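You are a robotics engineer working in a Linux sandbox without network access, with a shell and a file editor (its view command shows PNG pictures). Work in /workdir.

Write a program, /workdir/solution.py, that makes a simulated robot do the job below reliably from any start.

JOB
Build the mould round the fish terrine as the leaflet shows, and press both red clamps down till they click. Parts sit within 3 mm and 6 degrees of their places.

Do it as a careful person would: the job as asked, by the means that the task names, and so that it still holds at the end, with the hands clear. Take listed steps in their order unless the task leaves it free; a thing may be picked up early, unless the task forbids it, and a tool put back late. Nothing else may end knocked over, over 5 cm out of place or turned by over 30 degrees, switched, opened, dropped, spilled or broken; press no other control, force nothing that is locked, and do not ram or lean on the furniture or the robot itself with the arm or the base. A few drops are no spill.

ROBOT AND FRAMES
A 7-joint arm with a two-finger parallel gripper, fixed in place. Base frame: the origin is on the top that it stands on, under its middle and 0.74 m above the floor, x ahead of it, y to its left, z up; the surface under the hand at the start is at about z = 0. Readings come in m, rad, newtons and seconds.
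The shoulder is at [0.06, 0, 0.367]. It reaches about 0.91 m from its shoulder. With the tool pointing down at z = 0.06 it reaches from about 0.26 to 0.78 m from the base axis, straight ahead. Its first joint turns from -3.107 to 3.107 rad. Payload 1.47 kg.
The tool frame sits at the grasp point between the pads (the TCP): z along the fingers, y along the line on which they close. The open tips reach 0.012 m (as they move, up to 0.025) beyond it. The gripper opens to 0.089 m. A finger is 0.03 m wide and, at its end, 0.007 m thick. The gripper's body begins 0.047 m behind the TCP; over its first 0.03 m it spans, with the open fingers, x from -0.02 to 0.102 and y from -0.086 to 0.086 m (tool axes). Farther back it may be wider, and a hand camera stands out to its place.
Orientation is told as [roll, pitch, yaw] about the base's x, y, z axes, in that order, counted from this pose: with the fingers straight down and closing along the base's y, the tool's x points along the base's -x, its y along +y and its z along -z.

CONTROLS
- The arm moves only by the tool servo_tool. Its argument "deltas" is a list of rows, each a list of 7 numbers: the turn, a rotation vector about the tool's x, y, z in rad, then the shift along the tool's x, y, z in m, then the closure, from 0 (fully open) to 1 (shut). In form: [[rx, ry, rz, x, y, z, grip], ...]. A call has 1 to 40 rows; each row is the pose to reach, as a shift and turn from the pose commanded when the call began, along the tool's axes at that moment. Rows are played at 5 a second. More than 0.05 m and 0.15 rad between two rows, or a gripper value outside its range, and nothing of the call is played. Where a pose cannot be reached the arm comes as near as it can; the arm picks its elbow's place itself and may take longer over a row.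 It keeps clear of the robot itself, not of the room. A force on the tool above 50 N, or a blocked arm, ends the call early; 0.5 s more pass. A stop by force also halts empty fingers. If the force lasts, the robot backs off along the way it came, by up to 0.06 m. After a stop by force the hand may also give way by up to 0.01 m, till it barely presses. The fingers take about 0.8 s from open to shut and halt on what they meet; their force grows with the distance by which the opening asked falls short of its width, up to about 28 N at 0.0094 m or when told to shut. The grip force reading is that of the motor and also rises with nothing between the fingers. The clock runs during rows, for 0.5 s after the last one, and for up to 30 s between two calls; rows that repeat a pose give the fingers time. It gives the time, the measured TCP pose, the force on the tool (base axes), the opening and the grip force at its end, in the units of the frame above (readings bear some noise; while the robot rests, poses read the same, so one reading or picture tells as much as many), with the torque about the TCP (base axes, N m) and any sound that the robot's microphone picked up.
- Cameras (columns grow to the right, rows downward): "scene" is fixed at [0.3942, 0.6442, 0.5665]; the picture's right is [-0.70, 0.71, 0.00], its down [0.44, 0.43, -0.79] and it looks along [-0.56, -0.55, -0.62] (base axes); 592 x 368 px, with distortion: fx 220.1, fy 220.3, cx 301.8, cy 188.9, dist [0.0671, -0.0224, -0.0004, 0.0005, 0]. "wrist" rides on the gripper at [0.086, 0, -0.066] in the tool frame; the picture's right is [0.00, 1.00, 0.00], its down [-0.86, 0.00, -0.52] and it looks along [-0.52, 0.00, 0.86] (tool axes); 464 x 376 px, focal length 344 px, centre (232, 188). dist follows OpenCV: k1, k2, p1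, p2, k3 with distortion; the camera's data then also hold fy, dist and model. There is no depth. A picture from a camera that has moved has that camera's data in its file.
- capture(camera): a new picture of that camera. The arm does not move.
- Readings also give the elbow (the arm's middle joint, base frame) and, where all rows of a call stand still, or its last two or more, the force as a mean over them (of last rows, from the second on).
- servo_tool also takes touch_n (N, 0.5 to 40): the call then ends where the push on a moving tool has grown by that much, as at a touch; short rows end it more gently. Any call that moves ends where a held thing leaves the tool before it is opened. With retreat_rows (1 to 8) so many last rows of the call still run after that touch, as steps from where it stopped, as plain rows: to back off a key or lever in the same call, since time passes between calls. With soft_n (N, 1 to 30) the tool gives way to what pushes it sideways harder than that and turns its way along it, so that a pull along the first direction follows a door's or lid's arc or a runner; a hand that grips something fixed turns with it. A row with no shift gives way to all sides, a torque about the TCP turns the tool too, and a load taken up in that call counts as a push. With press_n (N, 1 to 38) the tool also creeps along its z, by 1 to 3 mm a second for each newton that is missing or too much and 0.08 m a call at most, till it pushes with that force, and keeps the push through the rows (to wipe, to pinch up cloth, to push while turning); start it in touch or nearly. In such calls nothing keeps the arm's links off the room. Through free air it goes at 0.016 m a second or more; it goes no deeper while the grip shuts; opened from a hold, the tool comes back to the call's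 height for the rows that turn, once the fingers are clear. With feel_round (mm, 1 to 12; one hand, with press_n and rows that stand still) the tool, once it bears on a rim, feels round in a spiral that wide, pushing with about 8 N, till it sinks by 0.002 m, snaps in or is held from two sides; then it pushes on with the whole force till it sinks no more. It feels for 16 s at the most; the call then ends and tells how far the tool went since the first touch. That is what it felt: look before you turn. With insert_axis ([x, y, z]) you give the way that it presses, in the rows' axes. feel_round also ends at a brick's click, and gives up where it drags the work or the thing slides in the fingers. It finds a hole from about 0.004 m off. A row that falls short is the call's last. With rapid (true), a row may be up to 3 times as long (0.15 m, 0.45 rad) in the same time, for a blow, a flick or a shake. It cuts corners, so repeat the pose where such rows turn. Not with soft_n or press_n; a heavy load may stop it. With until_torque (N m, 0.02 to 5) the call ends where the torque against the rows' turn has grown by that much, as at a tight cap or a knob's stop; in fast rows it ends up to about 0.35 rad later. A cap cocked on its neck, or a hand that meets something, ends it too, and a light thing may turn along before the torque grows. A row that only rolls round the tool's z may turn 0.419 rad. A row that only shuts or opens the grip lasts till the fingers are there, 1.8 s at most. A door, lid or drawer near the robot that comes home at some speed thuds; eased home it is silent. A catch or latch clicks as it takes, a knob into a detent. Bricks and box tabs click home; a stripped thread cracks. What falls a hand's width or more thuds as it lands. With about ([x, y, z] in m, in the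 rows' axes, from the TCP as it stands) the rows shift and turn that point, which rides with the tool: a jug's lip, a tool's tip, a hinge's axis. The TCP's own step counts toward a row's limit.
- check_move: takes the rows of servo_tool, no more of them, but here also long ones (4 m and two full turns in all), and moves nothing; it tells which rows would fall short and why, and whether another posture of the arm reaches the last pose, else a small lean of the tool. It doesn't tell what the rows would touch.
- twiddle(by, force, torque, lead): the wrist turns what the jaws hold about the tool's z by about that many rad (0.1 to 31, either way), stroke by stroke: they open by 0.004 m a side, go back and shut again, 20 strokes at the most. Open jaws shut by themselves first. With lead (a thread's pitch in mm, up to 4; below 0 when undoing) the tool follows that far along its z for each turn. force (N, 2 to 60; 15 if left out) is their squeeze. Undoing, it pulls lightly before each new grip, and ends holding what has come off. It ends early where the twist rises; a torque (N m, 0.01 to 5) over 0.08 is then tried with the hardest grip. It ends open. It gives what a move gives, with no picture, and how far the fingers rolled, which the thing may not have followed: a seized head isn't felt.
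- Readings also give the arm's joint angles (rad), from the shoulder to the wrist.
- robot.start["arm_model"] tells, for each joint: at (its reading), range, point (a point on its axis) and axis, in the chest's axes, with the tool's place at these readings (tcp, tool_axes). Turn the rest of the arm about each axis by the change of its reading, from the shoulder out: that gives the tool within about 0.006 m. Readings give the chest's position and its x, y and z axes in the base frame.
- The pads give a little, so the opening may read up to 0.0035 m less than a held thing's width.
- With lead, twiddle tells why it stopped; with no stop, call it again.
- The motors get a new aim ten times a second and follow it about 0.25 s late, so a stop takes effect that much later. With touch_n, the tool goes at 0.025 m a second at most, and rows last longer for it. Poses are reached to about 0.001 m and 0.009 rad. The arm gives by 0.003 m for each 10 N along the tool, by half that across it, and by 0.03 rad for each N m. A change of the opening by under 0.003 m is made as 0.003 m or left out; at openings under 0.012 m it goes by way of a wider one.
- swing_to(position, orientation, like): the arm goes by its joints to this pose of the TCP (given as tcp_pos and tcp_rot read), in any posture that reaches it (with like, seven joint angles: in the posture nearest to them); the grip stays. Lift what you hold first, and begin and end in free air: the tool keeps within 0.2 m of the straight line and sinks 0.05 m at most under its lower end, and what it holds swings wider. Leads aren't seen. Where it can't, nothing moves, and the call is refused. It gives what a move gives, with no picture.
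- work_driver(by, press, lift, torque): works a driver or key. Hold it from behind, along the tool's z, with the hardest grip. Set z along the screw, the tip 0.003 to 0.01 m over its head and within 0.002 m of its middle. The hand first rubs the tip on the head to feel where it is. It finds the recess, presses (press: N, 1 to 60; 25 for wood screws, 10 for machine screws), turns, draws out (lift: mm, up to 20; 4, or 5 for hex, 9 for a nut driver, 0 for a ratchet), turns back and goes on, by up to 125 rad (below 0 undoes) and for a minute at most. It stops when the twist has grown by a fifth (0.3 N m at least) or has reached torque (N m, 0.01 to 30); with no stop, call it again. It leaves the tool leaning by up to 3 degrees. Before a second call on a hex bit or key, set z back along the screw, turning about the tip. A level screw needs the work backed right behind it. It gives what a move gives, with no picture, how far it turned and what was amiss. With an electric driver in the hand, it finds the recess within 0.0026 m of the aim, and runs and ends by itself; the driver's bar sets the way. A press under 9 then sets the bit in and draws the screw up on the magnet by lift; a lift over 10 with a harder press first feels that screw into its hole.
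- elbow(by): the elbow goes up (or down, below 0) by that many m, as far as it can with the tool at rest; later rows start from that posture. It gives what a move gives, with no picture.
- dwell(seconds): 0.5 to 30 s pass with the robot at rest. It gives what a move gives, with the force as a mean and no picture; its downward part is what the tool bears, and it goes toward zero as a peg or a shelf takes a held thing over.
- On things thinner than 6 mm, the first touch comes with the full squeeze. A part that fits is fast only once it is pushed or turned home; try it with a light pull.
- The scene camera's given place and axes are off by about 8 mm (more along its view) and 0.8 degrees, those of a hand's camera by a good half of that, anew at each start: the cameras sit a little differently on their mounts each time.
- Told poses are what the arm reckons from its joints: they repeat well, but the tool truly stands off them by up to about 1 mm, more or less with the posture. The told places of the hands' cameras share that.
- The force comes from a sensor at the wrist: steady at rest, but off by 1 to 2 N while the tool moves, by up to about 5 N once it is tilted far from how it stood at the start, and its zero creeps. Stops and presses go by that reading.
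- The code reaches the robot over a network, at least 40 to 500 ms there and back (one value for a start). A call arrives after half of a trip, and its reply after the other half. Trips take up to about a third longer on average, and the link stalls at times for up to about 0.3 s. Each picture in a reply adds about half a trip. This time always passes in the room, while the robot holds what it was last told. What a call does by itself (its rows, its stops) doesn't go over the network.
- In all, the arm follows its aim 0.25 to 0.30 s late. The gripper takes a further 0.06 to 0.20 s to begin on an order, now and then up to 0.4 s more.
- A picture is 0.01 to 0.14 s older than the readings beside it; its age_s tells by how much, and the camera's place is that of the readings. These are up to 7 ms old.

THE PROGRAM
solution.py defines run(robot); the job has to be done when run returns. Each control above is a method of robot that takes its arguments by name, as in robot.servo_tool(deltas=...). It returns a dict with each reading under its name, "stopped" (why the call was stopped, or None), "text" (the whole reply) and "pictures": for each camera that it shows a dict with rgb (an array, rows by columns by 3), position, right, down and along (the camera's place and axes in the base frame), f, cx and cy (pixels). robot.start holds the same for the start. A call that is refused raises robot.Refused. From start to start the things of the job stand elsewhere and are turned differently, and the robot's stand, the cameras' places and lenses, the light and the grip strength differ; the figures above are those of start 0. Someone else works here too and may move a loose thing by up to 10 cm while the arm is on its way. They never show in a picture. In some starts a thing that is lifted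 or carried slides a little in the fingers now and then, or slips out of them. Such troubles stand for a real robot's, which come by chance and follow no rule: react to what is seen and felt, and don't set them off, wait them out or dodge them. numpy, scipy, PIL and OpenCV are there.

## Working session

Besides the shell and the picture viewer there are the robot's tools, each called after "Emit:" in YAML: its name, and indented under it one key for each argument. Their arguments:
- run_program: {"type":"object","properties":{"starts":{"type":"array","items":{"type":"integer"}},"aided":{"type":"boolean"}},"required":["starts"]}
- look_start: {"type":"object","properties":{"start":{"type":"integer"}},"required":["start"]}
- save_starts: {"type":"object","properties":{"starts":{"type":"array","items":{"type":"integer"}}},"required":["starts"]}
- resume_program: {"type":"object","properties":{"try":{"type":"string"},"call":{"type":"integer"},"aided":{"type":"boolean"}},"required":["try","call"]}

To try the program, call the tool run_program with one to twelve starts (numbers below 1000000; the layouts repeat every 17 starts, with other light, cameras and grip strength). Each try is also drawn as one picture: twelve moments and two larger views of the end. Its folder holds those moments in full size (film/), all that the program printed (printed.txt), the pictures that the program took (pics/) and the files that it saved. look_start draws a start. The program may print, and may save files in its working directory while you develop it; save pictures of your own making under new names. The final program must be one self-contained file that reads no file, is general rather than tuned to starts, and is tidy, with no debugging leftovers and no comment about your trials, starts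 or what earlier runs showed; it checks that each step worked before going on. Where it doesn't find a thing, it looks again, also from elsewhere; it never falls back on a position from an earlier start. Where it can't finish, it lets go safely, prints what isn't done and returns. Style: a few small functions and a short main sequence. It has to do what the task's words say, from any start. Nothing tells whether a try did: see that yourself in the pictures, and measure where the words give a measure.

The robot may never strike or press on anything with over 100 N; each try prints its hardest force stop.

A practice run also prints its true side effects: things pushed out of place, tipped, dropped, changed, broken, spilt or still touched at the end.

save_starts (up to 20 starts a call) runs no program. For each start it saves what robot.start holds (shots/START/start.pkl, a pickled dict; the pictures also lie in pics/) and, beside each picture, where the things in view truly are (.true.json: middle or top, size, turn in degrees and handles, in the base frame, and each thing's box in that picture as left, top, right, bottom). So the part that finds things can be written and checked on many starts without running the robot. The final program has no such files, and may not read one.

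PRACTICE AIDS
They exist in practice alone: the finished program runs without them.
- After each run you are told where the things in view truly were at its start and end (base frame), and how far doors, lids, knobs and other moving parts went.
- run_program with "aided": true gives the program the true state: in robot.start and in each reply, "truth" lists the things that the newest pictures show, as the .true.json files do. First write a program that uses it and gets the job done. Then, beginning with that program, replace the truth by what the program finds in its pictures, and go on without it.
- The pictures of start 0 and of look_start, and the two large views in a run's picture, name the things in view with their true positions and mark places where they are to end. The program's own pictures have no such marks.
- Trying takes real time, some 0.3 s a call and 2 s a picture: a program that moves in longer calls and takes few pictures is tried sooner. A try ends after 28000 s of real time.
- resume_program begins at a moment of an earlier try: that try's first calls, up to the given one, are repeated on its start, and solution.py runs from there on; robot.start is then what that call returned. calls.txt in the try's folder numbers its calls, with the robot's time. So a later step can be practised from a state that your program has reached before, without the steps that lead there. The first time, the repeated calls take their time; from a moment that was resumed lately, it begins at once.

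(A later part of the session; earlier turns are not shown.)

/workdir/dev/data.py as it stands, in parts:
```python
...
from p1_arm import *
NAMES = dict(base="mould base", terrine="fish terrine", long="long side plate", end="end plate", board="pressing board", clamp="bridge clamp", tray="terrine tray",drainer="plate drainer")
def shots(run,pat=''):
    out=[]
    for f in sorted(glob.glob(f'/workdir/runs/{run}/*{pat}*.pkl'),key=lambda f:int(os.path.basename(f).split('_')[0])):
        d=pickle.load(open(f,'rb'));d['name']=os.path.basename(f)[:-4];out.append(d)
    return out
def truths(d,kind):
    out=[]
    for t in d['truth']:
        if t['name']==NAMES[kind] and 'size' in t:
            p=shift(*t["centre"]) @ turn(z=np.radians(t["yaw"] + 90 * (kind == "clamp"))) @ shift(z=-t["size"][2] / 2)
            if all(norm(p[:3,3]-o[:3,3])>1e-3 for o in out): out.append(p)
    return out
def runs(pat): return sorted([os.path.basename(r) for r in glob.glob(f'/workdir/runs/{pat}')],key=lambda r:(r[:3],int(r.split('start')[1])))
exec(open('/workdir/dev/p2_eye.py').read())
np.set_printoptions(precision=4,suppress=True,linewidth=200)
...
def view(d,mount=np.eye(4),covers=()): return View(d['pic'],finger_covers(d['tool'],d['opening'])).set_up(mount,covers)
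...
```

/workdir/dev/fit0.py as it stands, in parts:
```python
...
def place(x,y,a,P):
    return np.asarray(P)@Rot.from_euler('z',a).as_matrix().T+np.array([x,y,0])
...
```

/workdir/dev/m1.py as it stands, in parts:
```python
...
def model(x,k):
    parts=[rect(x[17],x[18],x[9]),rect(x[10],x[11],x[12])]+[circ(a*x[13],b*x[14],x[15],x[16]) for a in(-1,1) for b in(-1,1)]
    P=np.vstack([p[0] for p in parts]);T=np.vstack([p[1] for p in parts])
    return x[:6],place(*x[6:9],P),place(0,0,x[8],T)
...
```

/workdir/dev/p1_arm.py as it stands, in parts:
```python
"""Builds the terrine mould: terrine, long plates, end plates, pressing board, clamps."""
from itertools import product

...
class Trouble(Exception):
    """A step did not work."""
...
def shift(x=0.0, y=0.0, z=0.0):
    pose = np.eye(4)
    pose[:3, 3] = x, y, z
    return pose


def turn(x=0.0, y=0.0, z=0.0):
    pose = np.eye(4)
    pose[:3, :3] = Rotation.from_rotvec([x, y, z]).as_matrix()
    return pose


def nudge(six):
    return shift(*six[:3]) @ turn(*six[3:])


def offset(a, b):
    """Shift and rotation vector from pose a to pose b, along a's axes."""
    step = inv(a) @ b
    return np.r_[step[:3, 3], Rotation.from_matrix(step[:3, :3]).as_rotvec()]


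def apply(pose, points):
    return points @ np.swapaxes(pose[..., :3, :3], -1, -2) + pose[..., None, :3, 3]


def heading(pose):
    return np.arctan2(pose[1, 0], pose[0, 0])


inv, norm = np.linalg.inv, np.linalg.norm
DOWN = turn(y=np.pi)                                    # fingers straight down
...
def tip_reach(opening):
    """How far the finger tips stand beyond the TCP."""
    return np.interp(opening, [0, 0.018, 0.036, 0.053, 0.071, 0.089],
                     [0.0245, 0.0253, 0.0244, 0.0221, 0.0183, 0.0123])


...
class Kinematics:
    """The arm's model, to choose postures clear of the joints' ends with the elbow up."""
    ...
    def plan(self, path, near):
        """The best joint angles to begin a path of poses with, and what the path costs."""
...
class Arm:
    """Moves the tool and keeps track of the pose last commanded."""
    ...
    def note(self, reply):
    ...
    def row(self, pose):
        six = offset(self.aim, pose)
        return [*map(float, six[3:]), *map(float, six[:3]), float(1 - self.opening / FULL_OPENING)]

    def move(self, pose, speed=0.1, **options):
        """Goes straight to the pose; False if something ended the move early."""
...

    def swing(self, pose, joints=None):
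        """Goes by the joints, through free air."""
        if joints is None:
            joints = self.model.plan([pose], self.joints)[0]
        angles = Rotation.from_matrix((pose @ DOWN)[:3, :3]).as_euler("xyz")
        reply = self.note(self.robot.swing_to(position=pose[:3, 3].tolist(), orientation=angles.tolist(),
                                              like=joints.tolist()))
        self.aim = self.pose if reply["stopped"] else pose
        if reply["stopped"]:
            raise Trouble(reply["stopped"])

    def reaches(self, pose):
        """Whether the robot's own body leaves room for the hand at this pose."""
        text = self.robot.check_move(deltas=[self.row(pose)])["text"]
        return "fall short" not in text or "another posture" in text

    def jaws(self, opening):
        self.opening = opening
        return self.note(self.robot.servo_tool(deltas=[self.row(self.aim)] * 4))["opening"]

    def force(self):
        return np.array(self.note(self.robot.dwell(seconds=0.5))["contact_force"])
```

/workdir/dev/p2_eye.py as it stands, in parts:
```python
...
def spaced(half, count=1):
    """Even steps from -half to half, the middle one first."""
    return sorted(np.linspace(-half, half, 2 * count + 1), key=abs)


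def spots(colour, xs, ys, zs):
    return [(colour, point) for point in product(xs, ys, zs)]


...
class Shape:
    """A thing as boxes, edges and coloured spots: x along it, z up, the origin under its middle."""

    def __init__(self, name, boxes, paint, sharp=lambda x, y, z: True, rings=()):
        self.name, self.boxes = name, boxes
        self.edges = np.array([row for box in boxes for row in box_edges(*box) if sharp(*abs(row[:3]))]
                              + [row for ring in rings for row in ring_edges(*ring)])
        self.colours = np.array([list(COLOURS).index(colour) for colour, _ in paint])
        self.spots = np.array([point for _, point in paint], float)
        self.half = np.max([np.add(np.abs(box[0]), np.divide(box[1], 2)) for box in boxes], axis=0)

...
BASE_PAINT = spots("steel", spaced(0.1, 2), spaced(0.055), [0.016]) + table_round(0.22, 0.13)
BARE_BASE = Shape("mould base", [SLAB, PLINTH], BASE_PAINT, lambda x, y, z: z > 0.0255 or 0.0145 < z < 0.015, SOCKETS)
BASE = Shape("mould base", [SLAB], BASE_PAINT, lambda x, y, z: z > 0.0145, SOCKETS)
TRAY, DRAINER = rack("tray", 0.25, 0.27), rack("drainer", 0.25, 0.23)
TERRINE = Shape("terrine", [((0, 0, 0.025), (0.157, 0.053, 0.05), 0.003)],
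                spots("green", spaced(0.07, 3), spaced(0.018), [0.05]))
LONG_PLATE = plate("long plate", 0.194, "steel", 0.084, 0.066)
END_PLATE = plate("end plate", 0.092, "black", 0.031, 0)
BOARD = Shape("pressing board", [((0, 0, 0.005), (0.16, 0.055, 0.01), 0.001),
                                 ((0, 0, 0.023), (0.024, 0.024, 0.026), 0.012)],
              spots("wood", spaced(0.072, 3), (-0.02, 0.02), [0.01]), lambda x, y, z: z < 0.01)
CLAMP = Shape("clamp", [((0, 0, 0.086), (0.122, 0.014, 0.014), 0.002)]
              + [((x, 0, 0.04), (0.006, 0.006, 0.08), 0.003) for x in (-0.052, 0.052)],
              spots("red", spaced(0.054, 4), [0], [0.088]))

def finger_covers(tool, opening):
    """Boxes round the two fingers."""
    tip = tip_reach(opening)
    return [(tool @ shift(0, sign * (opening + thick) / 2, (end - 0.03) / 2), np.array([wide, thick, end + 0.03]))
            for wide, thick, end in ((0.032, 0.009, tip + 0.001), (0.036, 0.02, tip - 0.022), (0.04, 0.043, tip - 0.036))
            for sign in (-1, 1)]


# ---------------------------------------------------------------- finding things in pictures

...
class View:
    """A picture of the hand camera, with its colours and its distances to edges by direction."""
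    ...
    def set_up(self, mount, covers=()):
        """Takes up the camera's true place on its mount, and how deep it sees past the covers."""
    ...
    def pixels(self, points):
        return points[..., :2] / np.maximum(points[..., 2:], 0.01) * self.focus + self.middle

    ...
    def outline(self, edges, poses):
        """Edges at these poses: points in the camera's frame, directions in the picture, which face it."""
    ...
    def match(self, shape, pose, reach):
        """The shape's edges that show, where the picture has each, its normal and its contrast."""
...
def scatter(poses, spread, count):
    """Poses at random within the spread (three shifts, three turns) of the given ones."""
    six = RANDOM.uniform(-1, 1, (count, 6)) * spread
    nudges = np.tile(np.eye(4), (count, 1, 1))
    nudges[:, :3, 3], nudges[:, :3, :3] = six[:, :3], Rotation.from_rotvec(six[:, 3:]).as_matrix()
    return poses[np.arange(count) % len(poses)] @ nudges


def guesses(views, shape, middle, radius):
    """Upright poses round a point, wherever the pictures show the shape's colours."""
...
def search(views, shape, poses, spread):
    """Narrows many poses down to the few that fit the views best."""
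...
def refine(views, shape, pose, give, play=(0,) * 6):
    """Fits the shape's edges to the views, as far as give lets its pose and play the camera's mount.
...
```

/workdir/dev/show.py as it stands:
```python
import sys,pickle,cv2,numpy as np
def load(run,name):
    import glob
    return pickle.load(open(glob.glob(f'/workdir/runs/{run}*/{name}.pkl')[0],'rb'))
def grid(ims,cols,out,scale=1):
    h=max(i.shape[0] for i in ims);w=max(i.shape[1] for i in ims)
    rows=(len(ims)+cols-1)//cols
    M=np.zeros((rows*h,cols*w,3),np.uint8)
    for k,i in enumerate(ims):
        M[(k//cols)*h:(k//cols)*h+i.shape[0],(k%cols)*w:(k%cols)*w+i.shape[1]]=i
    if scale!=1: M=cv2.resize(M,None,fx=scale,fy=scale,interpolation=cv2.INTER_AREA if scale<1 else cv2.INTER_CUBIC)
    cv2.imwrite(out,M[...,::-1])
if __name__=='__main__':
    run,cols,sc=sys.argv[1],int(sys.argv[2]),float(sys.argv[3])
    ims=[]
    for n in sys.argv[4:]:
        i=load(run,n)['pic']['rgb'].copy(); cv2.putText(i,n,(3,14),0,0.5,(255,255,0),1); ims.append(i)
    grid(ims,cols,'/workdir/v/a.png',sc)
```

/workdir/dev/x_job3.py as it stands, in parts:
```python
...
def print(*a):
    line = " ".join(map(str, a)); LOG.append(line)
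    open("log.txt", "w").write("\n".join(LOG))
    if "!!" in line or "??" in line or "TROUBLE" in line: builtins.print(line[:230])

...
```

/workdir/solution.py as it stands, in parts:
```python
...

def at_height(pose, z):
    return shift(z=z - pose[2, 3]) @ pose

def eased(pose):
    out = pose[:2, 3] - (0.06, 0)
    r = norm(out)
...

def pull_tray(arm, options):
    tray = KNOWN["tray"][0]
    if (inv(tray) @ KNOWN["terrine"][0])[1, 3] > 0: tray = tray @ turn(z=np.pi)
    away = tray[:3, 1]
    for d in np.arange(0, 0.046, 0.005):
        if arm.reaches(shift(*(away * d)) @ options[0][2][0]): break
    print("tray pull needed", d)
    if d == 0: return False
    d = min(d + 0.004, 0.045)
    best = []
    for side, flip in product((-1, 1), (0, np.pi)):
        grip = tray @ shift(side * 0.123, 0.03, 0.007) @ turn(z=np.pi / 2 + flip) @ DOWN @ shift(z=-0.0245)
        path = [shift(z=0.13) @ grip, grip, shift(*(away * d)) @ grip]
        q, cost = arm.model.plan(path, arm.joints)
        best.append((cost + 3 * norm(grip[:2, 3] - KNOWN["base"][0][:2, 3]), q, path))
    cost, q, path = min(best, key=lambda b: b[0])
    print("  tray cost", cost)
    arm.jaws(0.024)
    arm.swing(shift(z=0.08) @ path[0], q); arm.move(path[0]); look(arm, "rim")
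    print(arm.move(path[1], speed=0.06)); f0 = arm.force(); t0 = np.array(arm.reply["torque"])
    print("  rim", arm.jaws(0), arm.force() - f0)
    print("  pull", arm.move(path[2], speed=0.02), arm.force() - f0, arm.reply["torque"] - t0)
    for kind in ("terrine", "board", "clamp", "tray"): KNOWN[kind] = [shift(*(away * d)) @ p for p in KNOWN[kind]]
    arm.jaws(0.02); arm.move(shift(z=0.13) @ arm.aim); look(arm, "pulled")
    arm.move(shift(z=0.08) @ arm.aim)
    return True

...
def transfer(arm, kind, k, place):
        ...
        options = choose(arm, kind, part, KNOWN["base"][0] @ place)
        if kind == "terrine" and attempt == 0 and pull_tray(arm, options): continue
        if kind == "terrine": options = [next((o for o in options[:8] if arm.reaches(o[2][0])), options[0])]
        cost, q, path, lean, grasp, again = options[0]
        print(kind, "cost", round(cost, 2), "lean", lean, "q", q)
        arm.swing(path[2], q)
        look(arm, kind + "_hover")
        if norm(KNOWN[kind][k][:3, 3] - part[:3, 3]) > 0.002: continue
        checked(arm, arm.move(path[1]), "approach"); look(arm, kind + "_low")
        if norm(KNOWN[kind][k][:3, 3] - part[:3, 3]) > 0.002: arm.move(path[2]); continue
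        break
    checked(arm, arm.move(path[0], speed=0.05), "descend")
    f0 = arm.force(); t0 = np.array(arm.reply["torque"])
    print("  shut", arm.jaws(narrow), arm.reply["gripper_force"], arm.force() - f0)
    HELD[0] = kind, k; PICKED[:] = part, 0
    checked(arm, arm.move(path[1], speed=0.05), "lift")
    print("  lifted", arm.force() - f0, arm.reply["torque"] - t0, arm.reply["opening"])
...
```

View /workdir/v/a.png

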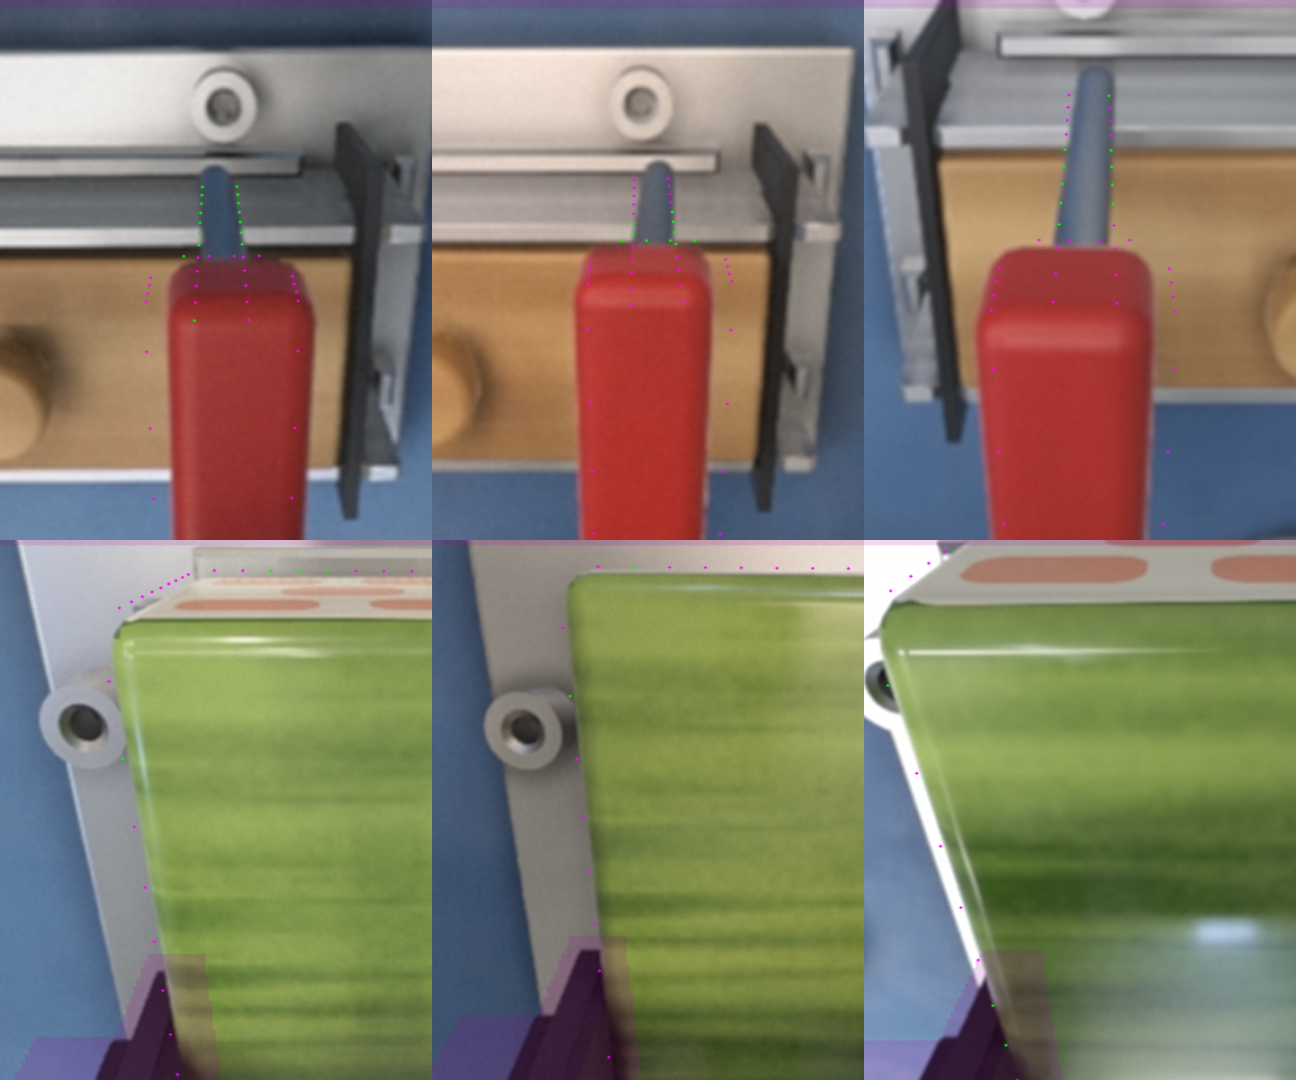

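```bash
cd /workdir/dev; cat > t7.py <<'E'
from data import *
M=pickle.load(open('mounts.pkl','rb'))
def terr(L,W,H,r,fw,ftop,fx):
    return Shape("terrine", [((0, 0, H/2), (L, W, H), r),((0,0,0.025),(fx*2,fw,2*(ftop-.025)),0.0)],spots("green", spaced(0.07, 3), spaced(0.018), [0.05]),lambda x,y,z: x>0.078 or abs(y-fw/2)>1e-5)
def clamp(L,W,H,r,rx,rr,tip):
    return Shape("clamp", [((0, 0, 0.093-H/2), (L, W, H), r)]+ [((x, 0, 0.04+tip/2), (2*rr, 2*rr, 0.08-tip), rr-0.0001) for x in (-rx, rx)],
              spots("red", spaced(0.054, 4), [0], [0.088]),lambda x,y,z: z<0.065 or z>0.0795)
def board(L,W,H,r):
    return Shape("b", [((0, 0, H/2), (L, W, H), r)],spots("wood", spaced(0.072, 3), (-0.02, 0.02), [0.01]))
def tune(kind,make,p,give,tags):
    G=[]
    for r in list(M)[::2]:
        m,B=M[r];ds=[d for d in shots(r) if d['name'].endswith(tags)][:13]
        Ts=[t for d in ds for t in truths(d,kind) if t[2,3]<0.007]
        if not Ts: continue
        T=Ts[0]
        ds=[d for d in ds if any(norm(t[:3,3]-T[:3,3])<0.002 for t in truths(d,kind))]
        G.append([[view(d,m) for d in ds],T])
    p=np.array(p)
    for it in range(3):
        S=make(*p)
        for g in G: g[1]=refine(g[0],S,g[1],give)[0]
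        def score(p):
            S=make(*p);tot=[]
            for vs,P in G:
                for v in vs:
                    e,f,n,c=v.match(S,P,2)
                    if len(e): tot+=list(np.exp(-(((v.pixels(v.outline(e,P)[0])-f)*n).sum(1)/0.6)**2)*(c>12))
            return np.mean(tot)
        for k in range(len(p)):
            ds=np.array([-4,-2,0,2,4])*1e-4*(1 if it else 2)
            sc=[score(p+d*np.eye(len(p))[k]) for d in ds];p[k]+=ds[np.argmax(sc)]
        print(kind,p,round(max(sc),3))
tune('terrine',terr,(.156,.052,.05,.004,.046,.047,.0785),(.003,.003,0,0,0,.03),('round','cal','terrine_hover','terrine_low'))
tune('clamp',clamp,(.122,.014,.014,.002,.052,.003,0.),(.003,.003,0,.1,0,.03),('cal','terrine_hover','terrine_low','board_hover','board_low','clamp_hover','clamp_low'))
tune('board',board,(.16,.055,.01,.001),(.003,.003,0,0,0,.03),('cal','terrine_hover','terrine_low','board_hover','board_low'))
E
time OMP_NUM_THREADS=1 python t7.py
```

```text
terrine [0.1568 0.0524 0.05   0.0044 0.0468 0.0474 0.0785] 0.509
terrine [0.1572 0.0528 0.05   0.0046 0.0472 0.0474 0.0785] 0.534
terrine [0.1574 0.053  0.05   0.0046 0.0476 0.0474 0.0785] 0.562
clamp [0.1212 0.0136 0.0144 0.002  0.052  0.003  0.0008] 0.4
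clamp [0.1212 0.0134 0.0146 0.0022 0.052  0.003  0.0012] 0.45
clamp [0.1212 0.0134 0.0148 0.0022 0.052  0.003  0.0012] 0.476
board [0.16   0.055  0.0104 0.001 ] 0.462
board [0.1598 0.0548 0.0108 0.001 ] 0.49
board [0.1596 0.0546 0.0112 0.001 ] 0.517
real	0m29.698s
user	0m27.367s
sys	0m2.996s
```

```bash
cd /workdir/dev; python - <<'E'
s=open('p2_eye.py').read()
a=s.index('TERRINE = Shape(');b=s.index('LONG_PLATE =')
s=s[:a]+'''TERRINE = Shape("terrine", [((0, 0, 0.025), (0.157, 0.0526, 0.05), 0.0045), ((0, 0, 0.025), (0.157, 0.047, 0.0446))],
                spots("green", spaced(0.07, 3), spaced(0.018), [0.05]), lambda x, y, z: x > 0.078 or abs(y - 0.0235) > 1e-4)
'''+s[b:]
a=s.index('CLAMP = Shape(');b=s.index('def finger_covers')
s=s[:a]+'''CLAMP = Shape("clamp", [((0, 0, 0.086), (0.1215, 0.0136, 0.014), 0.0022)]
              + [((x, 0, 0.04), (0.006, 0.006, 0.079), 0.0029) for x in (-0.052, 0.052)],
              spots("red", spaced(0.054, 4), [0], [0.088]), lambda x, y, z: not 0.062 < z < 0.08)


'''+s[b:]
s+='''

LEVEL = np.array([0.006, 0.006, 0, 0, 0, 0.1])          # how a guess at a thing standing level may be off
ASKEW = np.array([0.006, 0.006, 0.012, 0.12, 0.12, 0.1])


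def find(views, shape, middle, radius, taken=(), spreads=(LEVEL,)):
    """The pose of a thing near a point, other than those taken, or None.

    A later spread counts only where it explains the pictures clearly better.
    """
    poses = guesses(views, shape, middle, radius)
    for other in taken:
        poses = poses[(abs((inv(other) @ poses)[:, :2, 3]) > shape.half[:2] + 0.02).any(1)]
    best, needed = None, 0.2
    for spread in spreads if len(poses) else ():
        pose, rating = fit(views, shape, search(views, shape, poses, spread), spread)
        if rating > needed:
            best, needed = pose, 1.15 * rating + 0.02
    return best
'''
open('p2_eye.py','w').write(s)
s=open('p1_arm.py').read()
a=s.index('    def swing(');b=s.index('    def reaches')
s=s[:a]+'''    def swing(self, pose, joints=None):
        """Goes by the joints, through free air; False if the arm doesn't get there."""
        if joints is None:
            joints = self.model.plan([pose], self.joints)[0]
        angles = Rotation.from_matrix((pose @ DOWN)[:3, :3]).as_euler("xyz")
        try:
            reply = self.robot.swing_to(position=pose[:3, 3].tolist(), orientation=angles.tolist(), like=joints.tolist())
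        except self.robot.Refused:
            return False
        stopped = self.note(reply)["stopped"]
        self.aim = self.pose if stopped else pose
        return not stopped

'''+s[b:]
s=s.replace('''    def force(self):
        return np.array(self.note(self.robot.dwell(seconds=0.5))["contact_force"])
''','''    def push(self, newtons):
        self.note(self.robot.servo_tool(deltas=[self.row(self.aim)] * 10, press_n=newtons))
        self.aim = self.pose
''')
s=s.replace('from itertools import product','from dataclasses import dataclass\nfrom itertools import product')
s=s.replace('''def heading(pose):''','''def at_height(pose, z):
    return shift(z=z - pose[2, 3]) @ pose


def heading(pose):''')
open('p1_arm.py','w').write(s)
E
cat > p3_job.py <<'E'


# ---------------------------------------------------------------- the parts and how to hold them

REST = 0.004                                            # floor of the tray and of the drainer
CARRY = 0.135                                           # underside of a part on its way
ALOFT = 0.3                                             # the empty hand on its way
CLAMP_TOP = 0.111                                       # a clamp standing in its sockets, before the click


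@dataclass
class Part:
    shape: Shape
    seats: list                 # its places, in the base's frame
    grip: float                 # height of the finger tips on it
    width: float                # its width between the pads
    wide: float                 # opening with which the fingers come down round it
    clear: float                # height over its seat down to which nothing is in its way
    play: float                 # how far from its seat it may end
    floor: float = 0.0          # in the mould, the finger tips stay above this
    squeeze: float = 0.0        # opening asked for to hold it
    across: float = 0.0         # turn of the grip from square on
    slack: tuple = ()           # how it can slide in the fingers, along the tool's axes


CROSSWISE = turn(z=np.pi / 2)
PARTS = [
    Part(TERRINE, [shift(z=0.026)], grip=0.016, width=0.053, wide=0.066, clear=0.025, play=0.0015,
         squeeze=0.0503, slack=(0.008, 0, 0.035, 0, 0.5, 0)),
    Part(LONG_PLATE, [shift(0, y, 0.016) for y in (0.0313, -0.0313)],
         grip=0.046, width=0.004, wide=0.03, clear=0.078, play=0.0018, floor=0.0775),
    Part(END_PLATE, [shift(x, 0, 0.016) @ CROSSWISE for x in (0.084, -0.084)],
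         grip=0.042, width=0.004, wide=0.03, clear=0.085, play=0.0025, floor=0.0775),
    Part(BOARD, [shift(z=0.076)], grip=0.016, width=0.024, wide=0.045, clear=0.025, play=0.0025,
         across=np.pi / 2, slack=(0.004, 0, 0.008, 0.02, 0.1, 0.15)),
    Part(CLAMP, [shift(x, 0, 0.018) @ CROSSWISE for x in (0.05, -0.05)], grip=0.072, width=0.014, wide=0.035,
         clear=0.03, play=0.003, floor=0.088, slack=(0.004, 0, 0.008, 0.05, 0.1, 0)),
]


class Mishap(Trouble):
    """A part was missed or has left the fingers; it can be looked for and taken again."""


def grasp_of(part, flip, lean):
    """The tool's pose in a part's frame, leaning about the middle of the pads' touch."""
    return (shift(z=part.grip + 0.01) @ turn(z=part.across + flip) @ turn(y=lean)
            @ DOWN @ shift(z=0.01 - tip_reach(part.width)))


def above_floor(part, tool):
    """The tool's pose, raised until the fingers keep clear of what lies in the mould."""
    lowest = tool[2, 3] - tip_reach(part.width) * abs(tool[2, 2]) - 0.015 * abs(tool[2, 0])
    return shift(z=max(0, part.floor - lowest)) @ tool


def eased(pose):
    """The pose, drawn toward the distance from the shoulder at which the arm moves freely."""
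    out = pose[:2, 3] - (0.06, 0)
    return shift(*out / norm(out) * np.clip(np.clip(norm(out), 0.3, 0.6) - norm(out), -0.12, 0.12)) @ pose


def level(pose):
    return shift(*pose[:3, 3]) @ turn(z=heading(pose))


def lookouts(pose, grasp):
    """Two poses of the tool from which the camera sees a part from its two sides."""
    return [level(pose) @ turn(z=angle) @ grasp @ shift(x=0.035, z=-0.115) for angle in (-0.5, 0.5)]


def facing(pose, like):
    """The same pose of a symmetric part, turned end for end if that is nearer to the other."""
    return pose if pose[:3, 0] @ like[:3, 0] > 0 else pose @ turn(z=np.pi)


# ---------------------------------------------------------------- the job

class Bench:
    """The arm, and what it knows of the things in front of it."""

    def __init__(self, robot):
        self.robot, self.arm = robot, Arm(robot)
        self.mount, self.base = np.eye(4), None
        self.loose, self.built = [], []                 # (shape, pose) and (shape, seat)
        self.taken_at = None                            # the tool's pose where it took what it holds

    # looking

    def things(self):
        return self.loose + [(shape, self.base @ seat) for shape, seat in self.built]

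    def covers(self, *more):
        return [box for shape, pose in [*self.things(), *more] for box in shape.covers(pose)]

    def look(self):
        picture = self.robot.capture(camera="wrist")["pictures"]["wrist"]
        return View(picture, finger_covers(self.arm.pose, self.arm.reply["opening"])).set_up(self.mount, self.covers())

    def look_down(self, pose, z, angle):
        """Looks from above a place, with the hand turned by an angle from facing away from the arm."""
        x, y = pose[:2, 3]
        self.arm.swing(shift(x, y, z) @ turn(z=np.arctan2(y, x - 0.06) + np.pi + angle) @ DOWN)
        return self.look()

    def look_round(self, pose):
        self.rise()
        return [self.look_down(eased(pose), 0.37, angle) for angle in np.linspace(-2.6, 2.6, 6)]

    def seek(self, shape, near, radius, views=None, height=REST):
        """Finds a thing in these views, else looks for it again from other places."""
        for step in (None, 0, 0.1, -0.1)[views is None:]:
            views = views if step is None else self.look_round(turn(z=3 * step) @ near)
            taken = [pose for other, pose in self.things() if other is shape]
            pose = find(views, shape, [*near[:2, 3], height], radius, taken)
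            if pose is not None:
                return pose
        raise Trouble(f"the {shape.name} is not to be seen")

    def survey(self):
        """Finds the base, the camera's true place on its mount, and the loose parts."""
        self.base = self.seek(BARE_BASE, self.arm.pose, 0.55, height=0)
        views = self.look_round(self.base)
        self.base = self.seek(BARE_BASE, self.base, 0.12, views, height=0)
        close = [self.look_down(eased(self.base), 0.23, angle) for angle in (1.6, 0.8, 0, -0.8, -1.6)]
        for _ in range(4):
            self.base, change = refine(views + close, BARE_BASE, self.base, 2 * LEVEL, [0.006] * 3 + [0.01] * 3)
            self.mount = self.mount @ change
            for view in views + close:
                view.set_up(self.mount)
        for shape in (TERRINE, BOARD, CLAMP, CLAMP):
            self.loose.append((shape, self.seek(shape, self.base, 0.5, views)))
        drainer = self.seek(DRAINER, self.base, 0.5, views, height=0)
        views = self.look_round(drainer)
        for shape in (END_PLATE, END_PLATE, LONG_PLATE, LONG_PLATE):
            self.loose.append((shape, self.seek(shape, drainer, 0.11, views)))

    def track_base(self, views, *more):
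        """Measures the base anew, as far as it shows past the parts."""
        views = [view.set_up(self.mount, self.covers(*more)) for view in views]
        if sum(len(view.match(BASE, self.base, 2)[0]) for view in views) > 30:
            pose, rating = fit(views, BASE, [self.base], LEVEL / 3)
            if rating < 0.15:
                pose = find(views, BASE, self.base[:3, 3], 0.12)
            self.base = self.base if pose is None else facing(pose, self.base)

    def examine(self, part, guess, grasp, height):
        """Measures a part from both sides; gives its pose (None if it isn't there) and the views."""
        views = []
        for tool in lookouts(guess, grasp):
            self.arm.move(tool)
            views.append(self.look())
        taken = [pose for shape, pose in self.things() if shape is part.shape]
        for radius in (0.025, 0.12):
            pose = find(views, part.shape, [*guess[:2, 3], height], radius, taken, (LEVEL, ASKEW))
            if pose is not None:
                return facing(pose, guess), views
        return None, views

    def in_hand(self, view, part, grasp):
        """The pose of the part that the fingers hold."""
        pose = self.arm.pose @ inv(grasp)
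        if not part.slack:
            return pose
        slid = scatter(self.arm.pose[None] @ shift(z=0.015), part.slack, 3000) @ shift(z=-0.015) @ inv(grasp)
        views = [view.set_up(self.mount)]
        found, rating = fit(views, part.shape, [pose, *search(views, part.shape, slid, ASKEW / 3)], ASKEW / 4)
        return found if rating > 0.15 else pose

    # moving

    def rise(self):
        """Lifts the empty hand clear of everything."""
        if self.arm.aim[2, 3] < 0.17:
            self.arm.move(at_height(self.arm.aim, 0.17))
        if self.arm.aim[2, 3] < ALOFT - 0.01:
            self.arm.move(eased(at_height(self.arm.aim, ALOFT)))

    def crowded(self, tool):
        """Whether the hand's body would come near another part."""
        points = apply(inv(tool), np.vstack([apply(pose, shape.spots) for shape, pose in self.things()] + [[9, 9, 9]]))
        return ((abs(points[:, 0] - 0.04) < 0.08) & (abs(points[:, 1]) < 0.09) & (points[:, 2] < -0.035)).any()

    def ways(self, part, pose, seat):
        """Ways to hold and move a part, the easiest for the arm first: (joints, grasp, seat)."""
        ways = []
        for flip, lean in product((0, np.pi), (0, -0.15, 0.15, -0.3, 0.3)):
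            grasp = grasp_of(part, flip, lean)
            for way_round in (seat, seat @ turn(z=np.pi)):
                goal, lifted = self.base @ way_round, at_height(pose, CARRY)
                if abs(offset(pose, goal)[5]) < 2.4:
                    path = [eased(at_height(pose @ grasp, ALOFT)), *lookouts(pose, grasp)]
                    path += [p @ grasp for p in (lifted, pose, lifted, eased(lifted), at_height(goal, CARRY), goal)]
                    joints, cost = self.arm.model.plan(path, self.arm.joints)
                    ways.append((cost + 4 * abs(lean) + 3 * self.crowded(pose @ grasp), joints, grasp, way_round))
        return [way[1:] for way in sorted(ways, key=lambda way: way[0])]

    def pull_tray(self, terrine, tool):
        """Draws the tray away from the robot's stand until the hand has room at the terrine."""
        tray = self.seek(TRAY, terrine, 0.13, height=0)
        tray = tray if (inv(tray) @ terrine)[1, 3] < 0 else tray @ turn(z=np.pi)
        need = next((d for d in np.arange(0.005, 0.04, 0.005) if self.arm.reaches(shift(*d * tray[:3, 1]) @ tool)), 0.04)
        pull = shift(*(need + 0.004) * tray[:3, 1])
        side = np.sign((inv(tray) @ self.base)[0, 3])
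        rims = [tray @ shift(0.123 * side, 0.03, 0.007 + tip_reach(0)) @ turn(z=a) @ DOWN for a in (np.pi / 2, -np.pi / 2)]
        plans = [self.arm.model.plan([at_height(rim, 0.24), rim, pull @ rim], self.arm.joints) for rim in rims]
        rim, (joints, _) = min(zip(rims, plans), key=lambda pair: pair[1][1])
        self.arm.jaws(0.024)
        if not (self.arm.swing(at_height(rim, 0.24), joints) and self.arm.move(shift(z=0.02) @ rim)
                and self.arm.move(rim, touch_n=5)):
            raise Mishap("the tray's rim is out of reach")
        if self.arm.jaws(0) > 0.001:
            self.arm.move(pull @ rim, speed=0.02)
            self.loose = [(shape, pose if shape in (LONG_PLATE, END_PLATE) else pull @ pose) for shape, pose in self.loose]
        self.arm.jaws(0.02)
        return pull @ terrine

    def approach(self, part, guess, seat):
        """Brings the open hand just above a part; gives the part's pose, the grasp and the seat."""
        for _ in range(4):
            self.rise()
            self.arm.jaws(part.wide)
            ways = self.ways(part, guess, seat)
            if part.shape is TERRINE and not self.pulled and not self.arm.reaches(guess @ ways[0][1]):
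                self.pulled, guess = True, self.pull_tray(guess, guess @ ways[0][1])
                continue
            for joints, grasp, seat in ways[:8]:
                if self.arm.reaches(guess @ grasp) and self.arm.swing(eased(at_height(guess @ grasp, ALOFT)), joints):
                    break
            else:
                raise Trouble(f"the {part.shape.name} is out of reach")
            in_mould = norm(guess[:2, 3] - self.base[:2, 3]) < 0.1
            pose, views = self.examine(part, guess, grasp, seat[2, 3] if in_mould else REST)
            if pose is None:
                guess = self.seek(part.shape, guess, 0.2)
                continue
            step, guess = offset(guess, pose), pose
            if norm(step[:2]) < 0.02 and abs(step[5]) < 0.3:
                self.arm.move(shift(z=0.1) @ pose @ grasp)
                self.arm.move(shift(z=part.shape.half[2] - part.grip + 0.015) @ pose @ grasp)
                views.append(self.look())
                if fit(views[-1:], part.shape, [pose], LEVEL / 6)[1] > 0.12:
                    return refine(views, part.shape, pose, LEVEL / 3)[0], grasp, seat
        raise Trouble(f"the {part.shape.name} does not stay where it was seen")

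    def carry(self, part, tool, **options):
        """Moves with a part in the fingers; False if something ended the move early."""
        arrived = self.arm.move(tool, **options)
        if self.arm.reply["opening"] < part.squeeze + 0.001:
            self.taken_at = None
            raise Mishap(f"the {part.shape.name} slipped out")
        return arrived

    def pick(self, part, pose, grasp):
        """Takes a part and lifts it straight up; gives the grasp as it came about."""
        tool = pose @ grasp
        if norm(pose[:2, 3] - self.base[:2, 3]) < 0.1:
            tool = above_floor(part, tool)
        if not self.arm.move(tool, touch_n=4):
            raise Mishap(f"the fingers met something at the {part.shape.name}")
        opening = self.arm.jaws(part.squeeze)
        if opening < part.squeeze + 0.001 or abs(opening - part.width) > 0.0035:
            raise Mishap(f"the fingers missed the {part.shape.name}")
        self.taken_at, grasp = tool, inv(pose) @ tool
        self.carry(part, at_height(pose, CARRY) @ grasp, speed=0.06)
        self.carry(part, eased(at_height(level(pose), CARRY)) @ grasp)
        return grasp

    def align(self, part, seat, grasp):
        """Measures the held part and the base; gives the tool's goal and how far the part hangs below it."""
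        view = self.look()
        meant, held = self.arm.pose @ inv(grasp), self.in_hand(view, part, grasp)
        self.track_base([view], (part.shape, held))
        middle = shift(z=part.shape.half[2] / 2)
        slide = offset(meant @ middle, held @ middle)
        righted = np.r_[slide[:3], slide[3:].clip(-0.1, 0.1)]
        goal = self.base @ seat @ middle @ inv(nudge(righted)) @ inv(middle) @ grasp
        return goal, abs(slide - righted)[4] * part.shape.half[0]

    def put(self, part, seat, grasp):
        """Lowers the held part into its seat by touch and lets go."""
        self.carry(part, at_height(self.base @ seat, CARRY) @ grasp)
        goal, droop = self.align(part, seat, grasp)
        for x, y in ((0, 0), (0, 0), (0, 1), (0, -1), (1, 0), (-1, 0)):
            self.carry(part, at_height(goal, self.arm.aim[2, 3]))
            self.carry(part, shift(z=part.clear + droop) @ goal)
            goal, droop = self.align(part, seat, grasp)
            goal = shift(*(self.base @ seat)[:3, :3] @ (0.0015 * x, 0.0015 * y, 0)) @ goal
            self.carry(part, shift(z=part.clear + droop) @ goal)
            self.carry(part, above_floor(part, shift(z=-0.004) @ goal), touch_n=3)
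            if self.arm.pose[2, 3] < above_floor(part, goal)[2, 3] + droop + 0.005 or part.shape in (TERRINE, BOARD):
                self.taken_at = None
                self.arm.jaws(part.width + 0.012)
                self.arm.move(shift(z=0.06) @ self.arm.aim)
                return
            self.carry(part, shift(z=part.clear + droop) @ goal, speed=0.05)
        raise Trouble(f"the {part.shape.name} does not go in")

    def seated(self, part, seat, grasp):
        """Looks at a part just set down; gives its pose and whether it sits in its place."""
        pose, views = self.examine(part, self.base @ seat, grasp, seat[2, 3])
        if pose is None:
            return self.base @ seat, False
        self.track_base(views, (part.shape, pose))
        miss = abs(offset(self.base @ seat, pose))
        return pose, max(miss[:2] + (0, miss[5] * part.shape.half[0] / 2)) < part.play and miss[2] < 0.003 and max(miss[3:]) < 0.08

    def install(self, part, seat):
        """Brings a loose part to its seat, anew after a slip or if it ends out of place."""
        index = min((k for k, (shape, _) in enumerate(self.loose) if shape is part.shape),
                    key=lambda k: norm(self.loose[k][1][:2, 3]))
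        pose = self.loose.pop(index)[1]
        for _ in range(6):
            try:
                pose, grasp, seat = self.approach(part, pose, seat)
                grasp = self.pick(part, pose, grasp)
                self.put(part, seat, grasp)
                pose, sits = self.seated(part, seat, grasp)
                if sits:
                    self.built.append((part.shape, seat))
                    return
            except Mishap as mishap:
                print(f"{mishap}; trying again")
                self.arm.jaws(max(self.arm.reply["opening"] + 0.01, part.wide))
                if norm(self.arm.pose[:2, 3] - pose[:2, 3]) > 0.08:
                    pose = shift(*self.arm.pose[:2, 3], REST) @ turn(z=heading(pose))
        raise Trouble(f"the {part.shape.name} does not come to sit in its place")

    def press(self, seat):
        """Presses a clamp down with the closed fingers until it clicks."""
        self.arm.jaws(0)
        top = facing(at_height(self.base @ seat, CLAMP_TOP + tip_reach(0)) @ DOWN, self.arm.aim)
        top = top if top[2, 2] < 0 else top
        self.arm.move(shift(z=0.06) @ top)
        self.arm.move(shift(z=0.008) @ top)
        self.arm.move(shift(z=-0.004) @ top, touch_n=3)
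        for newtons in (18, 26, 34):
            self.arm.push(newtons)
            if "snap" in self.arm.heard:
                self.arm.move(shift(z=0.06) @ top)
                return
        raise Trouble("a clamp does not click")

    def let_go(self):
        """Sets down whatever the hand holds where it was taken, and clears the hand away."""
        if self.taken_at is not None:
            self.arm.move(at_height(self.arm.aim, self.taken_at[2, 3] + CARRY))
            self.arm.move(shift(z=CARRY) @ self.taken_at)
            self.arm.move(self.taken_at, touch_n=3)
            self.arm.jaws(self.arm.reply["opening"] + 0.012)
        self.rise()


def run(robot):
    bench = Bench(robot)
    bench.pulled = False
    steps = [(part, seat) for part in PARTS for seat in part.seats]
    try:
        bench.survey()
        while steps:
            part, seat = steps[0]
            bench.arm.heard = ""
            bench.install(part, seat)
            if part.shape is CLAMP:
                bench.press(seat)
            steps.pop(0)
    except (Trouble, robot.Refused) as trouble:
        print(f"Stopped: {trouble}. Not done: {', '.join(part.shape.name for part, _ in steps)}.")
    bench.let_go()
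E
cat > dbg.py <<'E'


# ---- dev hooks
import pickle, builtins, time
np.set_printoptions(precision=4, suppress=True, linewidth=170)
NAMES = {"mould base": "mould base", "terrine": "fish terrine", "long plate": "long side plate", "end plate": "end plate",
         "pressing board": "pressing board", "clamp": "bridge clamp", "tray": "terrine tray", "drainer": "plate drainer"}
LOG, STATE = [], dict(n=0, tag="survey", truth=[], bench=None, calls=0)
def log(*a):
    LOG.append(f"[{STATE['n']}|{STATE['bench'].arm.reply['t']:.0f}s] " + " ".join(map(str, a)))
    open("log.txt", "w").write("\n".join(LOG) + "\n")
def print(*a):
    log("PRINT", *a); builtins.print(*a)
def vs_truth(shape, pose):
    ts = [t for t in STATE["truth"] if t["name"] == NAMES[shape.name] and "size" in t]
    if pose is None or not ts: return None
    c = apply(pose, np.array([[0, 0, (ts[0]["size"][2]) / 2]]))[0]
    t = min(ts, key=lambda t: norm(t["centre"] - c))
    return (1e3 * pose[:3, :3].T @ (c - t["centre"])).round(1), round((np.degrees(heading(pose)) - t["yaw"] - 90 * (shape is CLAMP) + 90) % 180 - 90, 1), "tilt", round(np.degrees(np.arccos(min(1, pose[2, 2]))), 1), t["tilt"]
def wrap(cls, name, after=None, before=None):
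    f = getattr(cls, name)
    def g(self, *a, **k):
        if before: before(self, *a, **k)
        r = f(self, *a, **k)
        if after: after(r, self, *a, **k)
        return r
    setattr(cls, name, g)
def look(self):
    o = self.robot.capture(camera="wrist"); STATE["n"] += 1
    STATE["truth"] = o.get("truth") or []
    pickle.dump(dict(pic=o["pictures"]["wrist"], truth=STATE["truth"], tool=self.arm.pose, opening=self.arm.reply["opening"], mount=self.mount, base=self.base,
                     things=[(s.name, p) for s, p in self.things()]), open(f"{STATE['n']:02d}_{STATE['tag']}.pkl", "wb"))
    return View(o["pictures"]["wrist"], finger_covers(self.arm.pose, self.arm.reply["opening"])).set_up(self.mount, self.covers())
Bench.look = look
_fit = fit
def fit(views, shape, poses, give):
    r = _fit(views, shape, poses, give); log("    fit", shape.name, len(views), round(r[1], 2), r[0][:3, 3], round(heading(r[0]), 3), round(np.arccos(min(1, r[0][2, 2])), 3)); return r
tag = lambda t: (lambda self, part, *a, **k: STATE.update(tag=part.shape.name.split()[0].replace("pressing", "board") + "_" + t))
wrap(Bench, "__init__", lambda r, self, *a: STATE.update(bench=self))
wrap(Bench, "survey", lambda r, self: log("mount", offset(np.eye(4), self.mount), "base", self.base[:2, 3], round(heading(self.base), 3)))
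wrap(Bench, "approach", lambda r, self, part, *a: log("approach", part.shape.name, vs_truth(part.shape, r[0]), "lean", round(r[1][2, 0], 2), self.arm.joints.round(1)), tag("find"))
wrap(Bench, "pick", lambda r, self, part, *a: log("picked", self.arm.reply["opening"]))
wrap(Bench, "put", lambda r, self, part, *a: log("put"), tag("put"))
wrap(Bench, "in_hand", lambda r, self, v, part, grasp: log("  in hand", offset(self.arm.pose @ inv(grasp), r), vs_truth(part.shape, r)))
wrap(Bench, "track_base", lambda r, self, *a: log("  base", vs_truth(BASE, self.base)))
wrap(Bench, "seated", lambda r, self, part, seat, g: log("SEATED" if r[1] else "!! NOT SEATED", part.shape.name, offset(self.base @ seat, r[0]), vs_truth(part.shape, r[0])), tag("check"))
wrap(Bench, "pull_tray", lambda r, self, t, *a: log("PULLED", r[:2, 3] - t[:2, 3]))
wrap(Arm, "move", lambda r, self, pose, **k: (not r or "touch_n" in k) and log("  move", r, k, (self.pose[:3, 3] - pose[:3, 3]), self.reply["opening"], str(self.reply["stopped"])[:70], self.reply.get("heard")))
wrap(Arm, "swing", lambda r, self, pose, *a: r or log("  !! swing failed", pose[:3, 3]))
wrap(Arm, "push", lambda r, self, n: log("  push", n, round(self.pose[2, 3] - 0.0245, 4), self.heard))
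_plan = Kinematics.plan
_ways = Bench.ways
def ways(self, *a):
    costs = []
    Kinematics.plan = lambda *b: (lambda r: (costs.append(r[1]), r)[1])(_plan(*b))
    t = time.process_time(); r = _ways(self, *a); Kinematics.plan = _plan
    log("  ways", np.sort(costs)[:3].round(1), round(time.process_time() - t, 1)); return r
Bench.ways = ways
E
cat > build.sh <<'E'
cd /workdir; cat dev/p1_arm.py dev/p2_eye.py dev/p3_job.py > solution.py
[ "$1" = final ] || cat dev/dbg.py >> solution.py
python -c "import solution"
E
sh build.sh; cat > t8.py <<'E'
from data import *
import json,time
exec(open('p3_job.py').read())
class R: pass
from multiprocessing import Pool
def one(r):
    s=int(r.split('start')[1]);rb=R();rb.start=pickle.load(open(f'../shots/{s}/start.pkl','rb'))
    b=Bench(rb);ds=shots(r);K={}
    for kind in ('base','terrine','long','end','board','clamp'):
        K[kind]=[]
        for d in ds:
            for T in truths(d,kind):
                if T[2,3]<0.007 and all(norm(T[:3,3]-o[:3,3])>.03 for o in K[kind]):K[kind].append(T)
    b.base=K['base'][0];out=r
    for part,kind in zip(PARTS,('terrine','long','end','board','clamp')):
        for seat,T in zip(part.seats,sorted(K[kind],key=lambda T:norm(T[:2,3]))):
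            costs=[];f=b.arm.model.plan
            b.arm.model.plan=lambda *a:(lambda r:(costs.append(r[1]),r)[1])(f(*a))
            t=time.time();w=b.ways(part,T,seat);b.arm.model.plan=f
            out+=f' {kind[0]}{min(costs):.1f}/{w[0][1][2,0]:.2f}'
            if kind=='clamp':
                top=at_height(b.base@w[0][2]@level(w[0][1]@DOWN)@DOWN,0.135);out+=f' p{f([top],b.arm.joints)[1]:.1f}'
    return out+f' {time.time()-t:.0f}s'
with Pool(2) as p:
    for o in p.imap(one,runs('01[56]_*')+['017_start16','013_start8']):print(o)
E
time OMP_NUM_THREADS=1 python t8.py
```

```text
015_start3 t2.6/0.30 l1.4/-0.00 l1.5/-0.00 e1.1/-0.00 e1.4/0.15 b1.2/-0.30 c1.4/-0.00 p0.1 c1.2/-0.00 p0.1 1s
015_start6 t3.8/0.30 l1.2/-0.00 l1.3/-0.00 e1.1/-0.00 e2.4/-0.15 b1.2/-0.15 c1.3/-0.00 p0.1 c1.5/-0.00 p0.1 1s
015_start11 t1.7/-0.00 l1.7/0.15 l1.9/-0.30 e1.1/-0.00 e1.5/0.30 b1.0/-0.15 c1.1/-0.00 p0.0 c1.1/-0.00 p0.0 2s
016_start0 t2.3/0.30 l1.1/-0.00 l1.3/-0.15 e1.2/-0.30 e1.1/-0.00 b1.0/-0.15 c1.3/-0.30 p0.2 c1.1/-0.00 p0.1 3s
016_start1 t1.5/-0.00 l1.6/-0.00 l1.7/0.15 e1.1/-0.00 e1.5/0.15 b1.1/-0.15 c1.0/-0.00 p0.0 c1.1/-0.00 p0.1 1s
016_start2 t1.4/-0.00 l1.4/0.15 l1.6/0.30 e1.3/-0.00 e1.8/0.15 b1.0/-0.15 c1.1/-0.00 p0.1 c1.0/-0.00 p0.1 4s
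016_start4 t3.6/0.15 l1.3/-0.00 l1.4/-0.00 e1.0/-0.00 e1.2/-0.00 b1.2/-0.15 c1.6/-0.00 p0.1 c1.2/-0.00 p0.1 1s
016_start5 t3.1/-0.30 l1.1/-0.00 l1.3/-0.15 e1.0/-0.00 e2.1/-0.30 b1.1/-0.15 c1.5/-0.00 p0.1 c1.7/0.30 p0.6 1s
016_start7 t2.4/0.30 l1.2/-0.00 l1.3/-0.00 e1.0/-0.00 e1.3/-0.00 b1.0/-0.15 c1.2/-0.00 p0.1 c1.1/-0.00 p0.1 1s
016_start9 t1.3/-0.15 l1.7/0.15 l1.7/0.30 e1.2/-0.00 e1.5/0.30 b1.1/-0.15 c1.0/-0.00 p0.0 c0.9/-0.00 p0.0 1s
016_start10 t1.8/-0.30 l1.5/0.15 l1.6/0.15 e1.0/-0.00 e1.5/0.15 b1.1/-0.15 c1.1/-0.00 p0.1 c1.1/-0.00 p0.1 1s
016_start12 t1.6/-0.00 l1.5/-0.00 l1.7/-0.00 e1.1/-0.00 e1.3/0.15 b1.0/-0.15 c1.0/-0.00 p0.1 c1.0/-0.00 p0.0 1s
016_start13 t2.6/0.30 l1.3/-0.00 l1.3/-0.00 e1.0/-0.00 e1.2/-0.00 b1.1/-0.15 c1.6/-0.15 p0.1 c1.2/-0.00 p0.0 1s
016_start14 t1.7/-0.30 l1.5/0.15 l1.8/-0.15 e1.2/-0.00 e1.5/0.15 b1.2/-0.15 c1.0/-0.00 p0.1 c1.0/-0.00 p0.1 1s
016_start15 t2.2/0.30 l1.9/-0.30 l1.3/-0.15 e2.0/-0.30 e1.1/-0.00 b1.2/-0.30 c3.2/0.15 p5.4 c1.4/-0.15 p0.1 1s
017_start16 t1.3/-0.30 l1.8/0.15 l1.7/0.30 e1.1/-0.00 e1.6/0.30 b1.1/-0.15 c1.0/-0.00 p0.1 c1.1/-0.00 p0.1 1s
013_start8 t2.2/0.30 l1.2/-0.00 l1.4/-0.00 e1.2/-0.00 e1.6/-0.00 b1.1/-0.15 c1.4/-0.00 p0.1 c1.2/-0.00 p0.1 4s
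real	2m30.695s
user	4m49.187s
sys	0m0.650s
```

```bash
cd /workdir/dev; python - <<'E'
s=open('p3_job.py').read()
a=s.index('    def press(');b=s.index('    def let_go')
s=s[:a]+'''    def press(self, seat):
        """Presses a clamp down with the closed fingers until it clicks."""
        self.rise()
        self.arm.jaws(0)
        bar = at_height(self.base @ seat, CLAMP_TOP + tip_reach(0))
        top, joints = self.easiest([bar @ turn(z=k * np.pi / 2) @ DOWN for k in range(4)])
        if not (self.arm.swing(eased(at_height(top, ALOFT)), joints) and self.arm.move(shift(z=0.05) @ top)
                and self.arm.move(shift(z=0.008) @ top)):
            raise Trouble("a clamp is out of reach for pressing")
        self.arm.move(shift(z=-0.004) @ top, touch_n=3)
        for newtons in (18, 26, 34):
            self.arm.push(newtons)
            if "snap" in self.arm.heard:
                self.arm.move(shift(z=0.05) @ top)
                return
        raise Trouble("a clamp does not click")

'''+s[b:]
a=s.index('        rims = [');b=s.index('            raise Mishap("the tray')
s=s[:a]+'''        rim, joints = self.easiest([tray @ shift(0.123 * side, 0.03, 0.007 + tip_reach(0)) @ turn(z=angle) @ DOWN
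                                    for angle in (np.pi / 2, -np.pi / 2)])
        self.arm.jaws(0.024)
        if not (self.arm.swing(eased(at_height(rim, ALOFT)), joints) and self.arm.move(shift(z=0.12) @ rim)
                and self.arm.move(shift(z=0.02) @ rim) and self.arm.move(rim, touch_n=5)):
'''+s[b:]
s=s.replace('''    def ways(self''','''    def easiest(self, tools):
        """Which of these poses the hand best comes down to, and the joints to begin with."""
        plans = [self.arm.model.plan([eased(at_height(tool, ALOFT)), tool], self.arm.joints) for tool in tools]
        best = np.argmin([cost for _, cost in plans])
        return tools[best], plans[best][0]

    def ways(self''')
s=s.replace("    bench.pulled = False\n","")
s=s.replace("        self.taken_at = None                            #","        self.pulled = False                             # whether the tray has been drawn back\n        self.taken_at = None                            #")
open('p3_job.py','w').write(s)
E
sh build.sh
```

```text
(no output)
```

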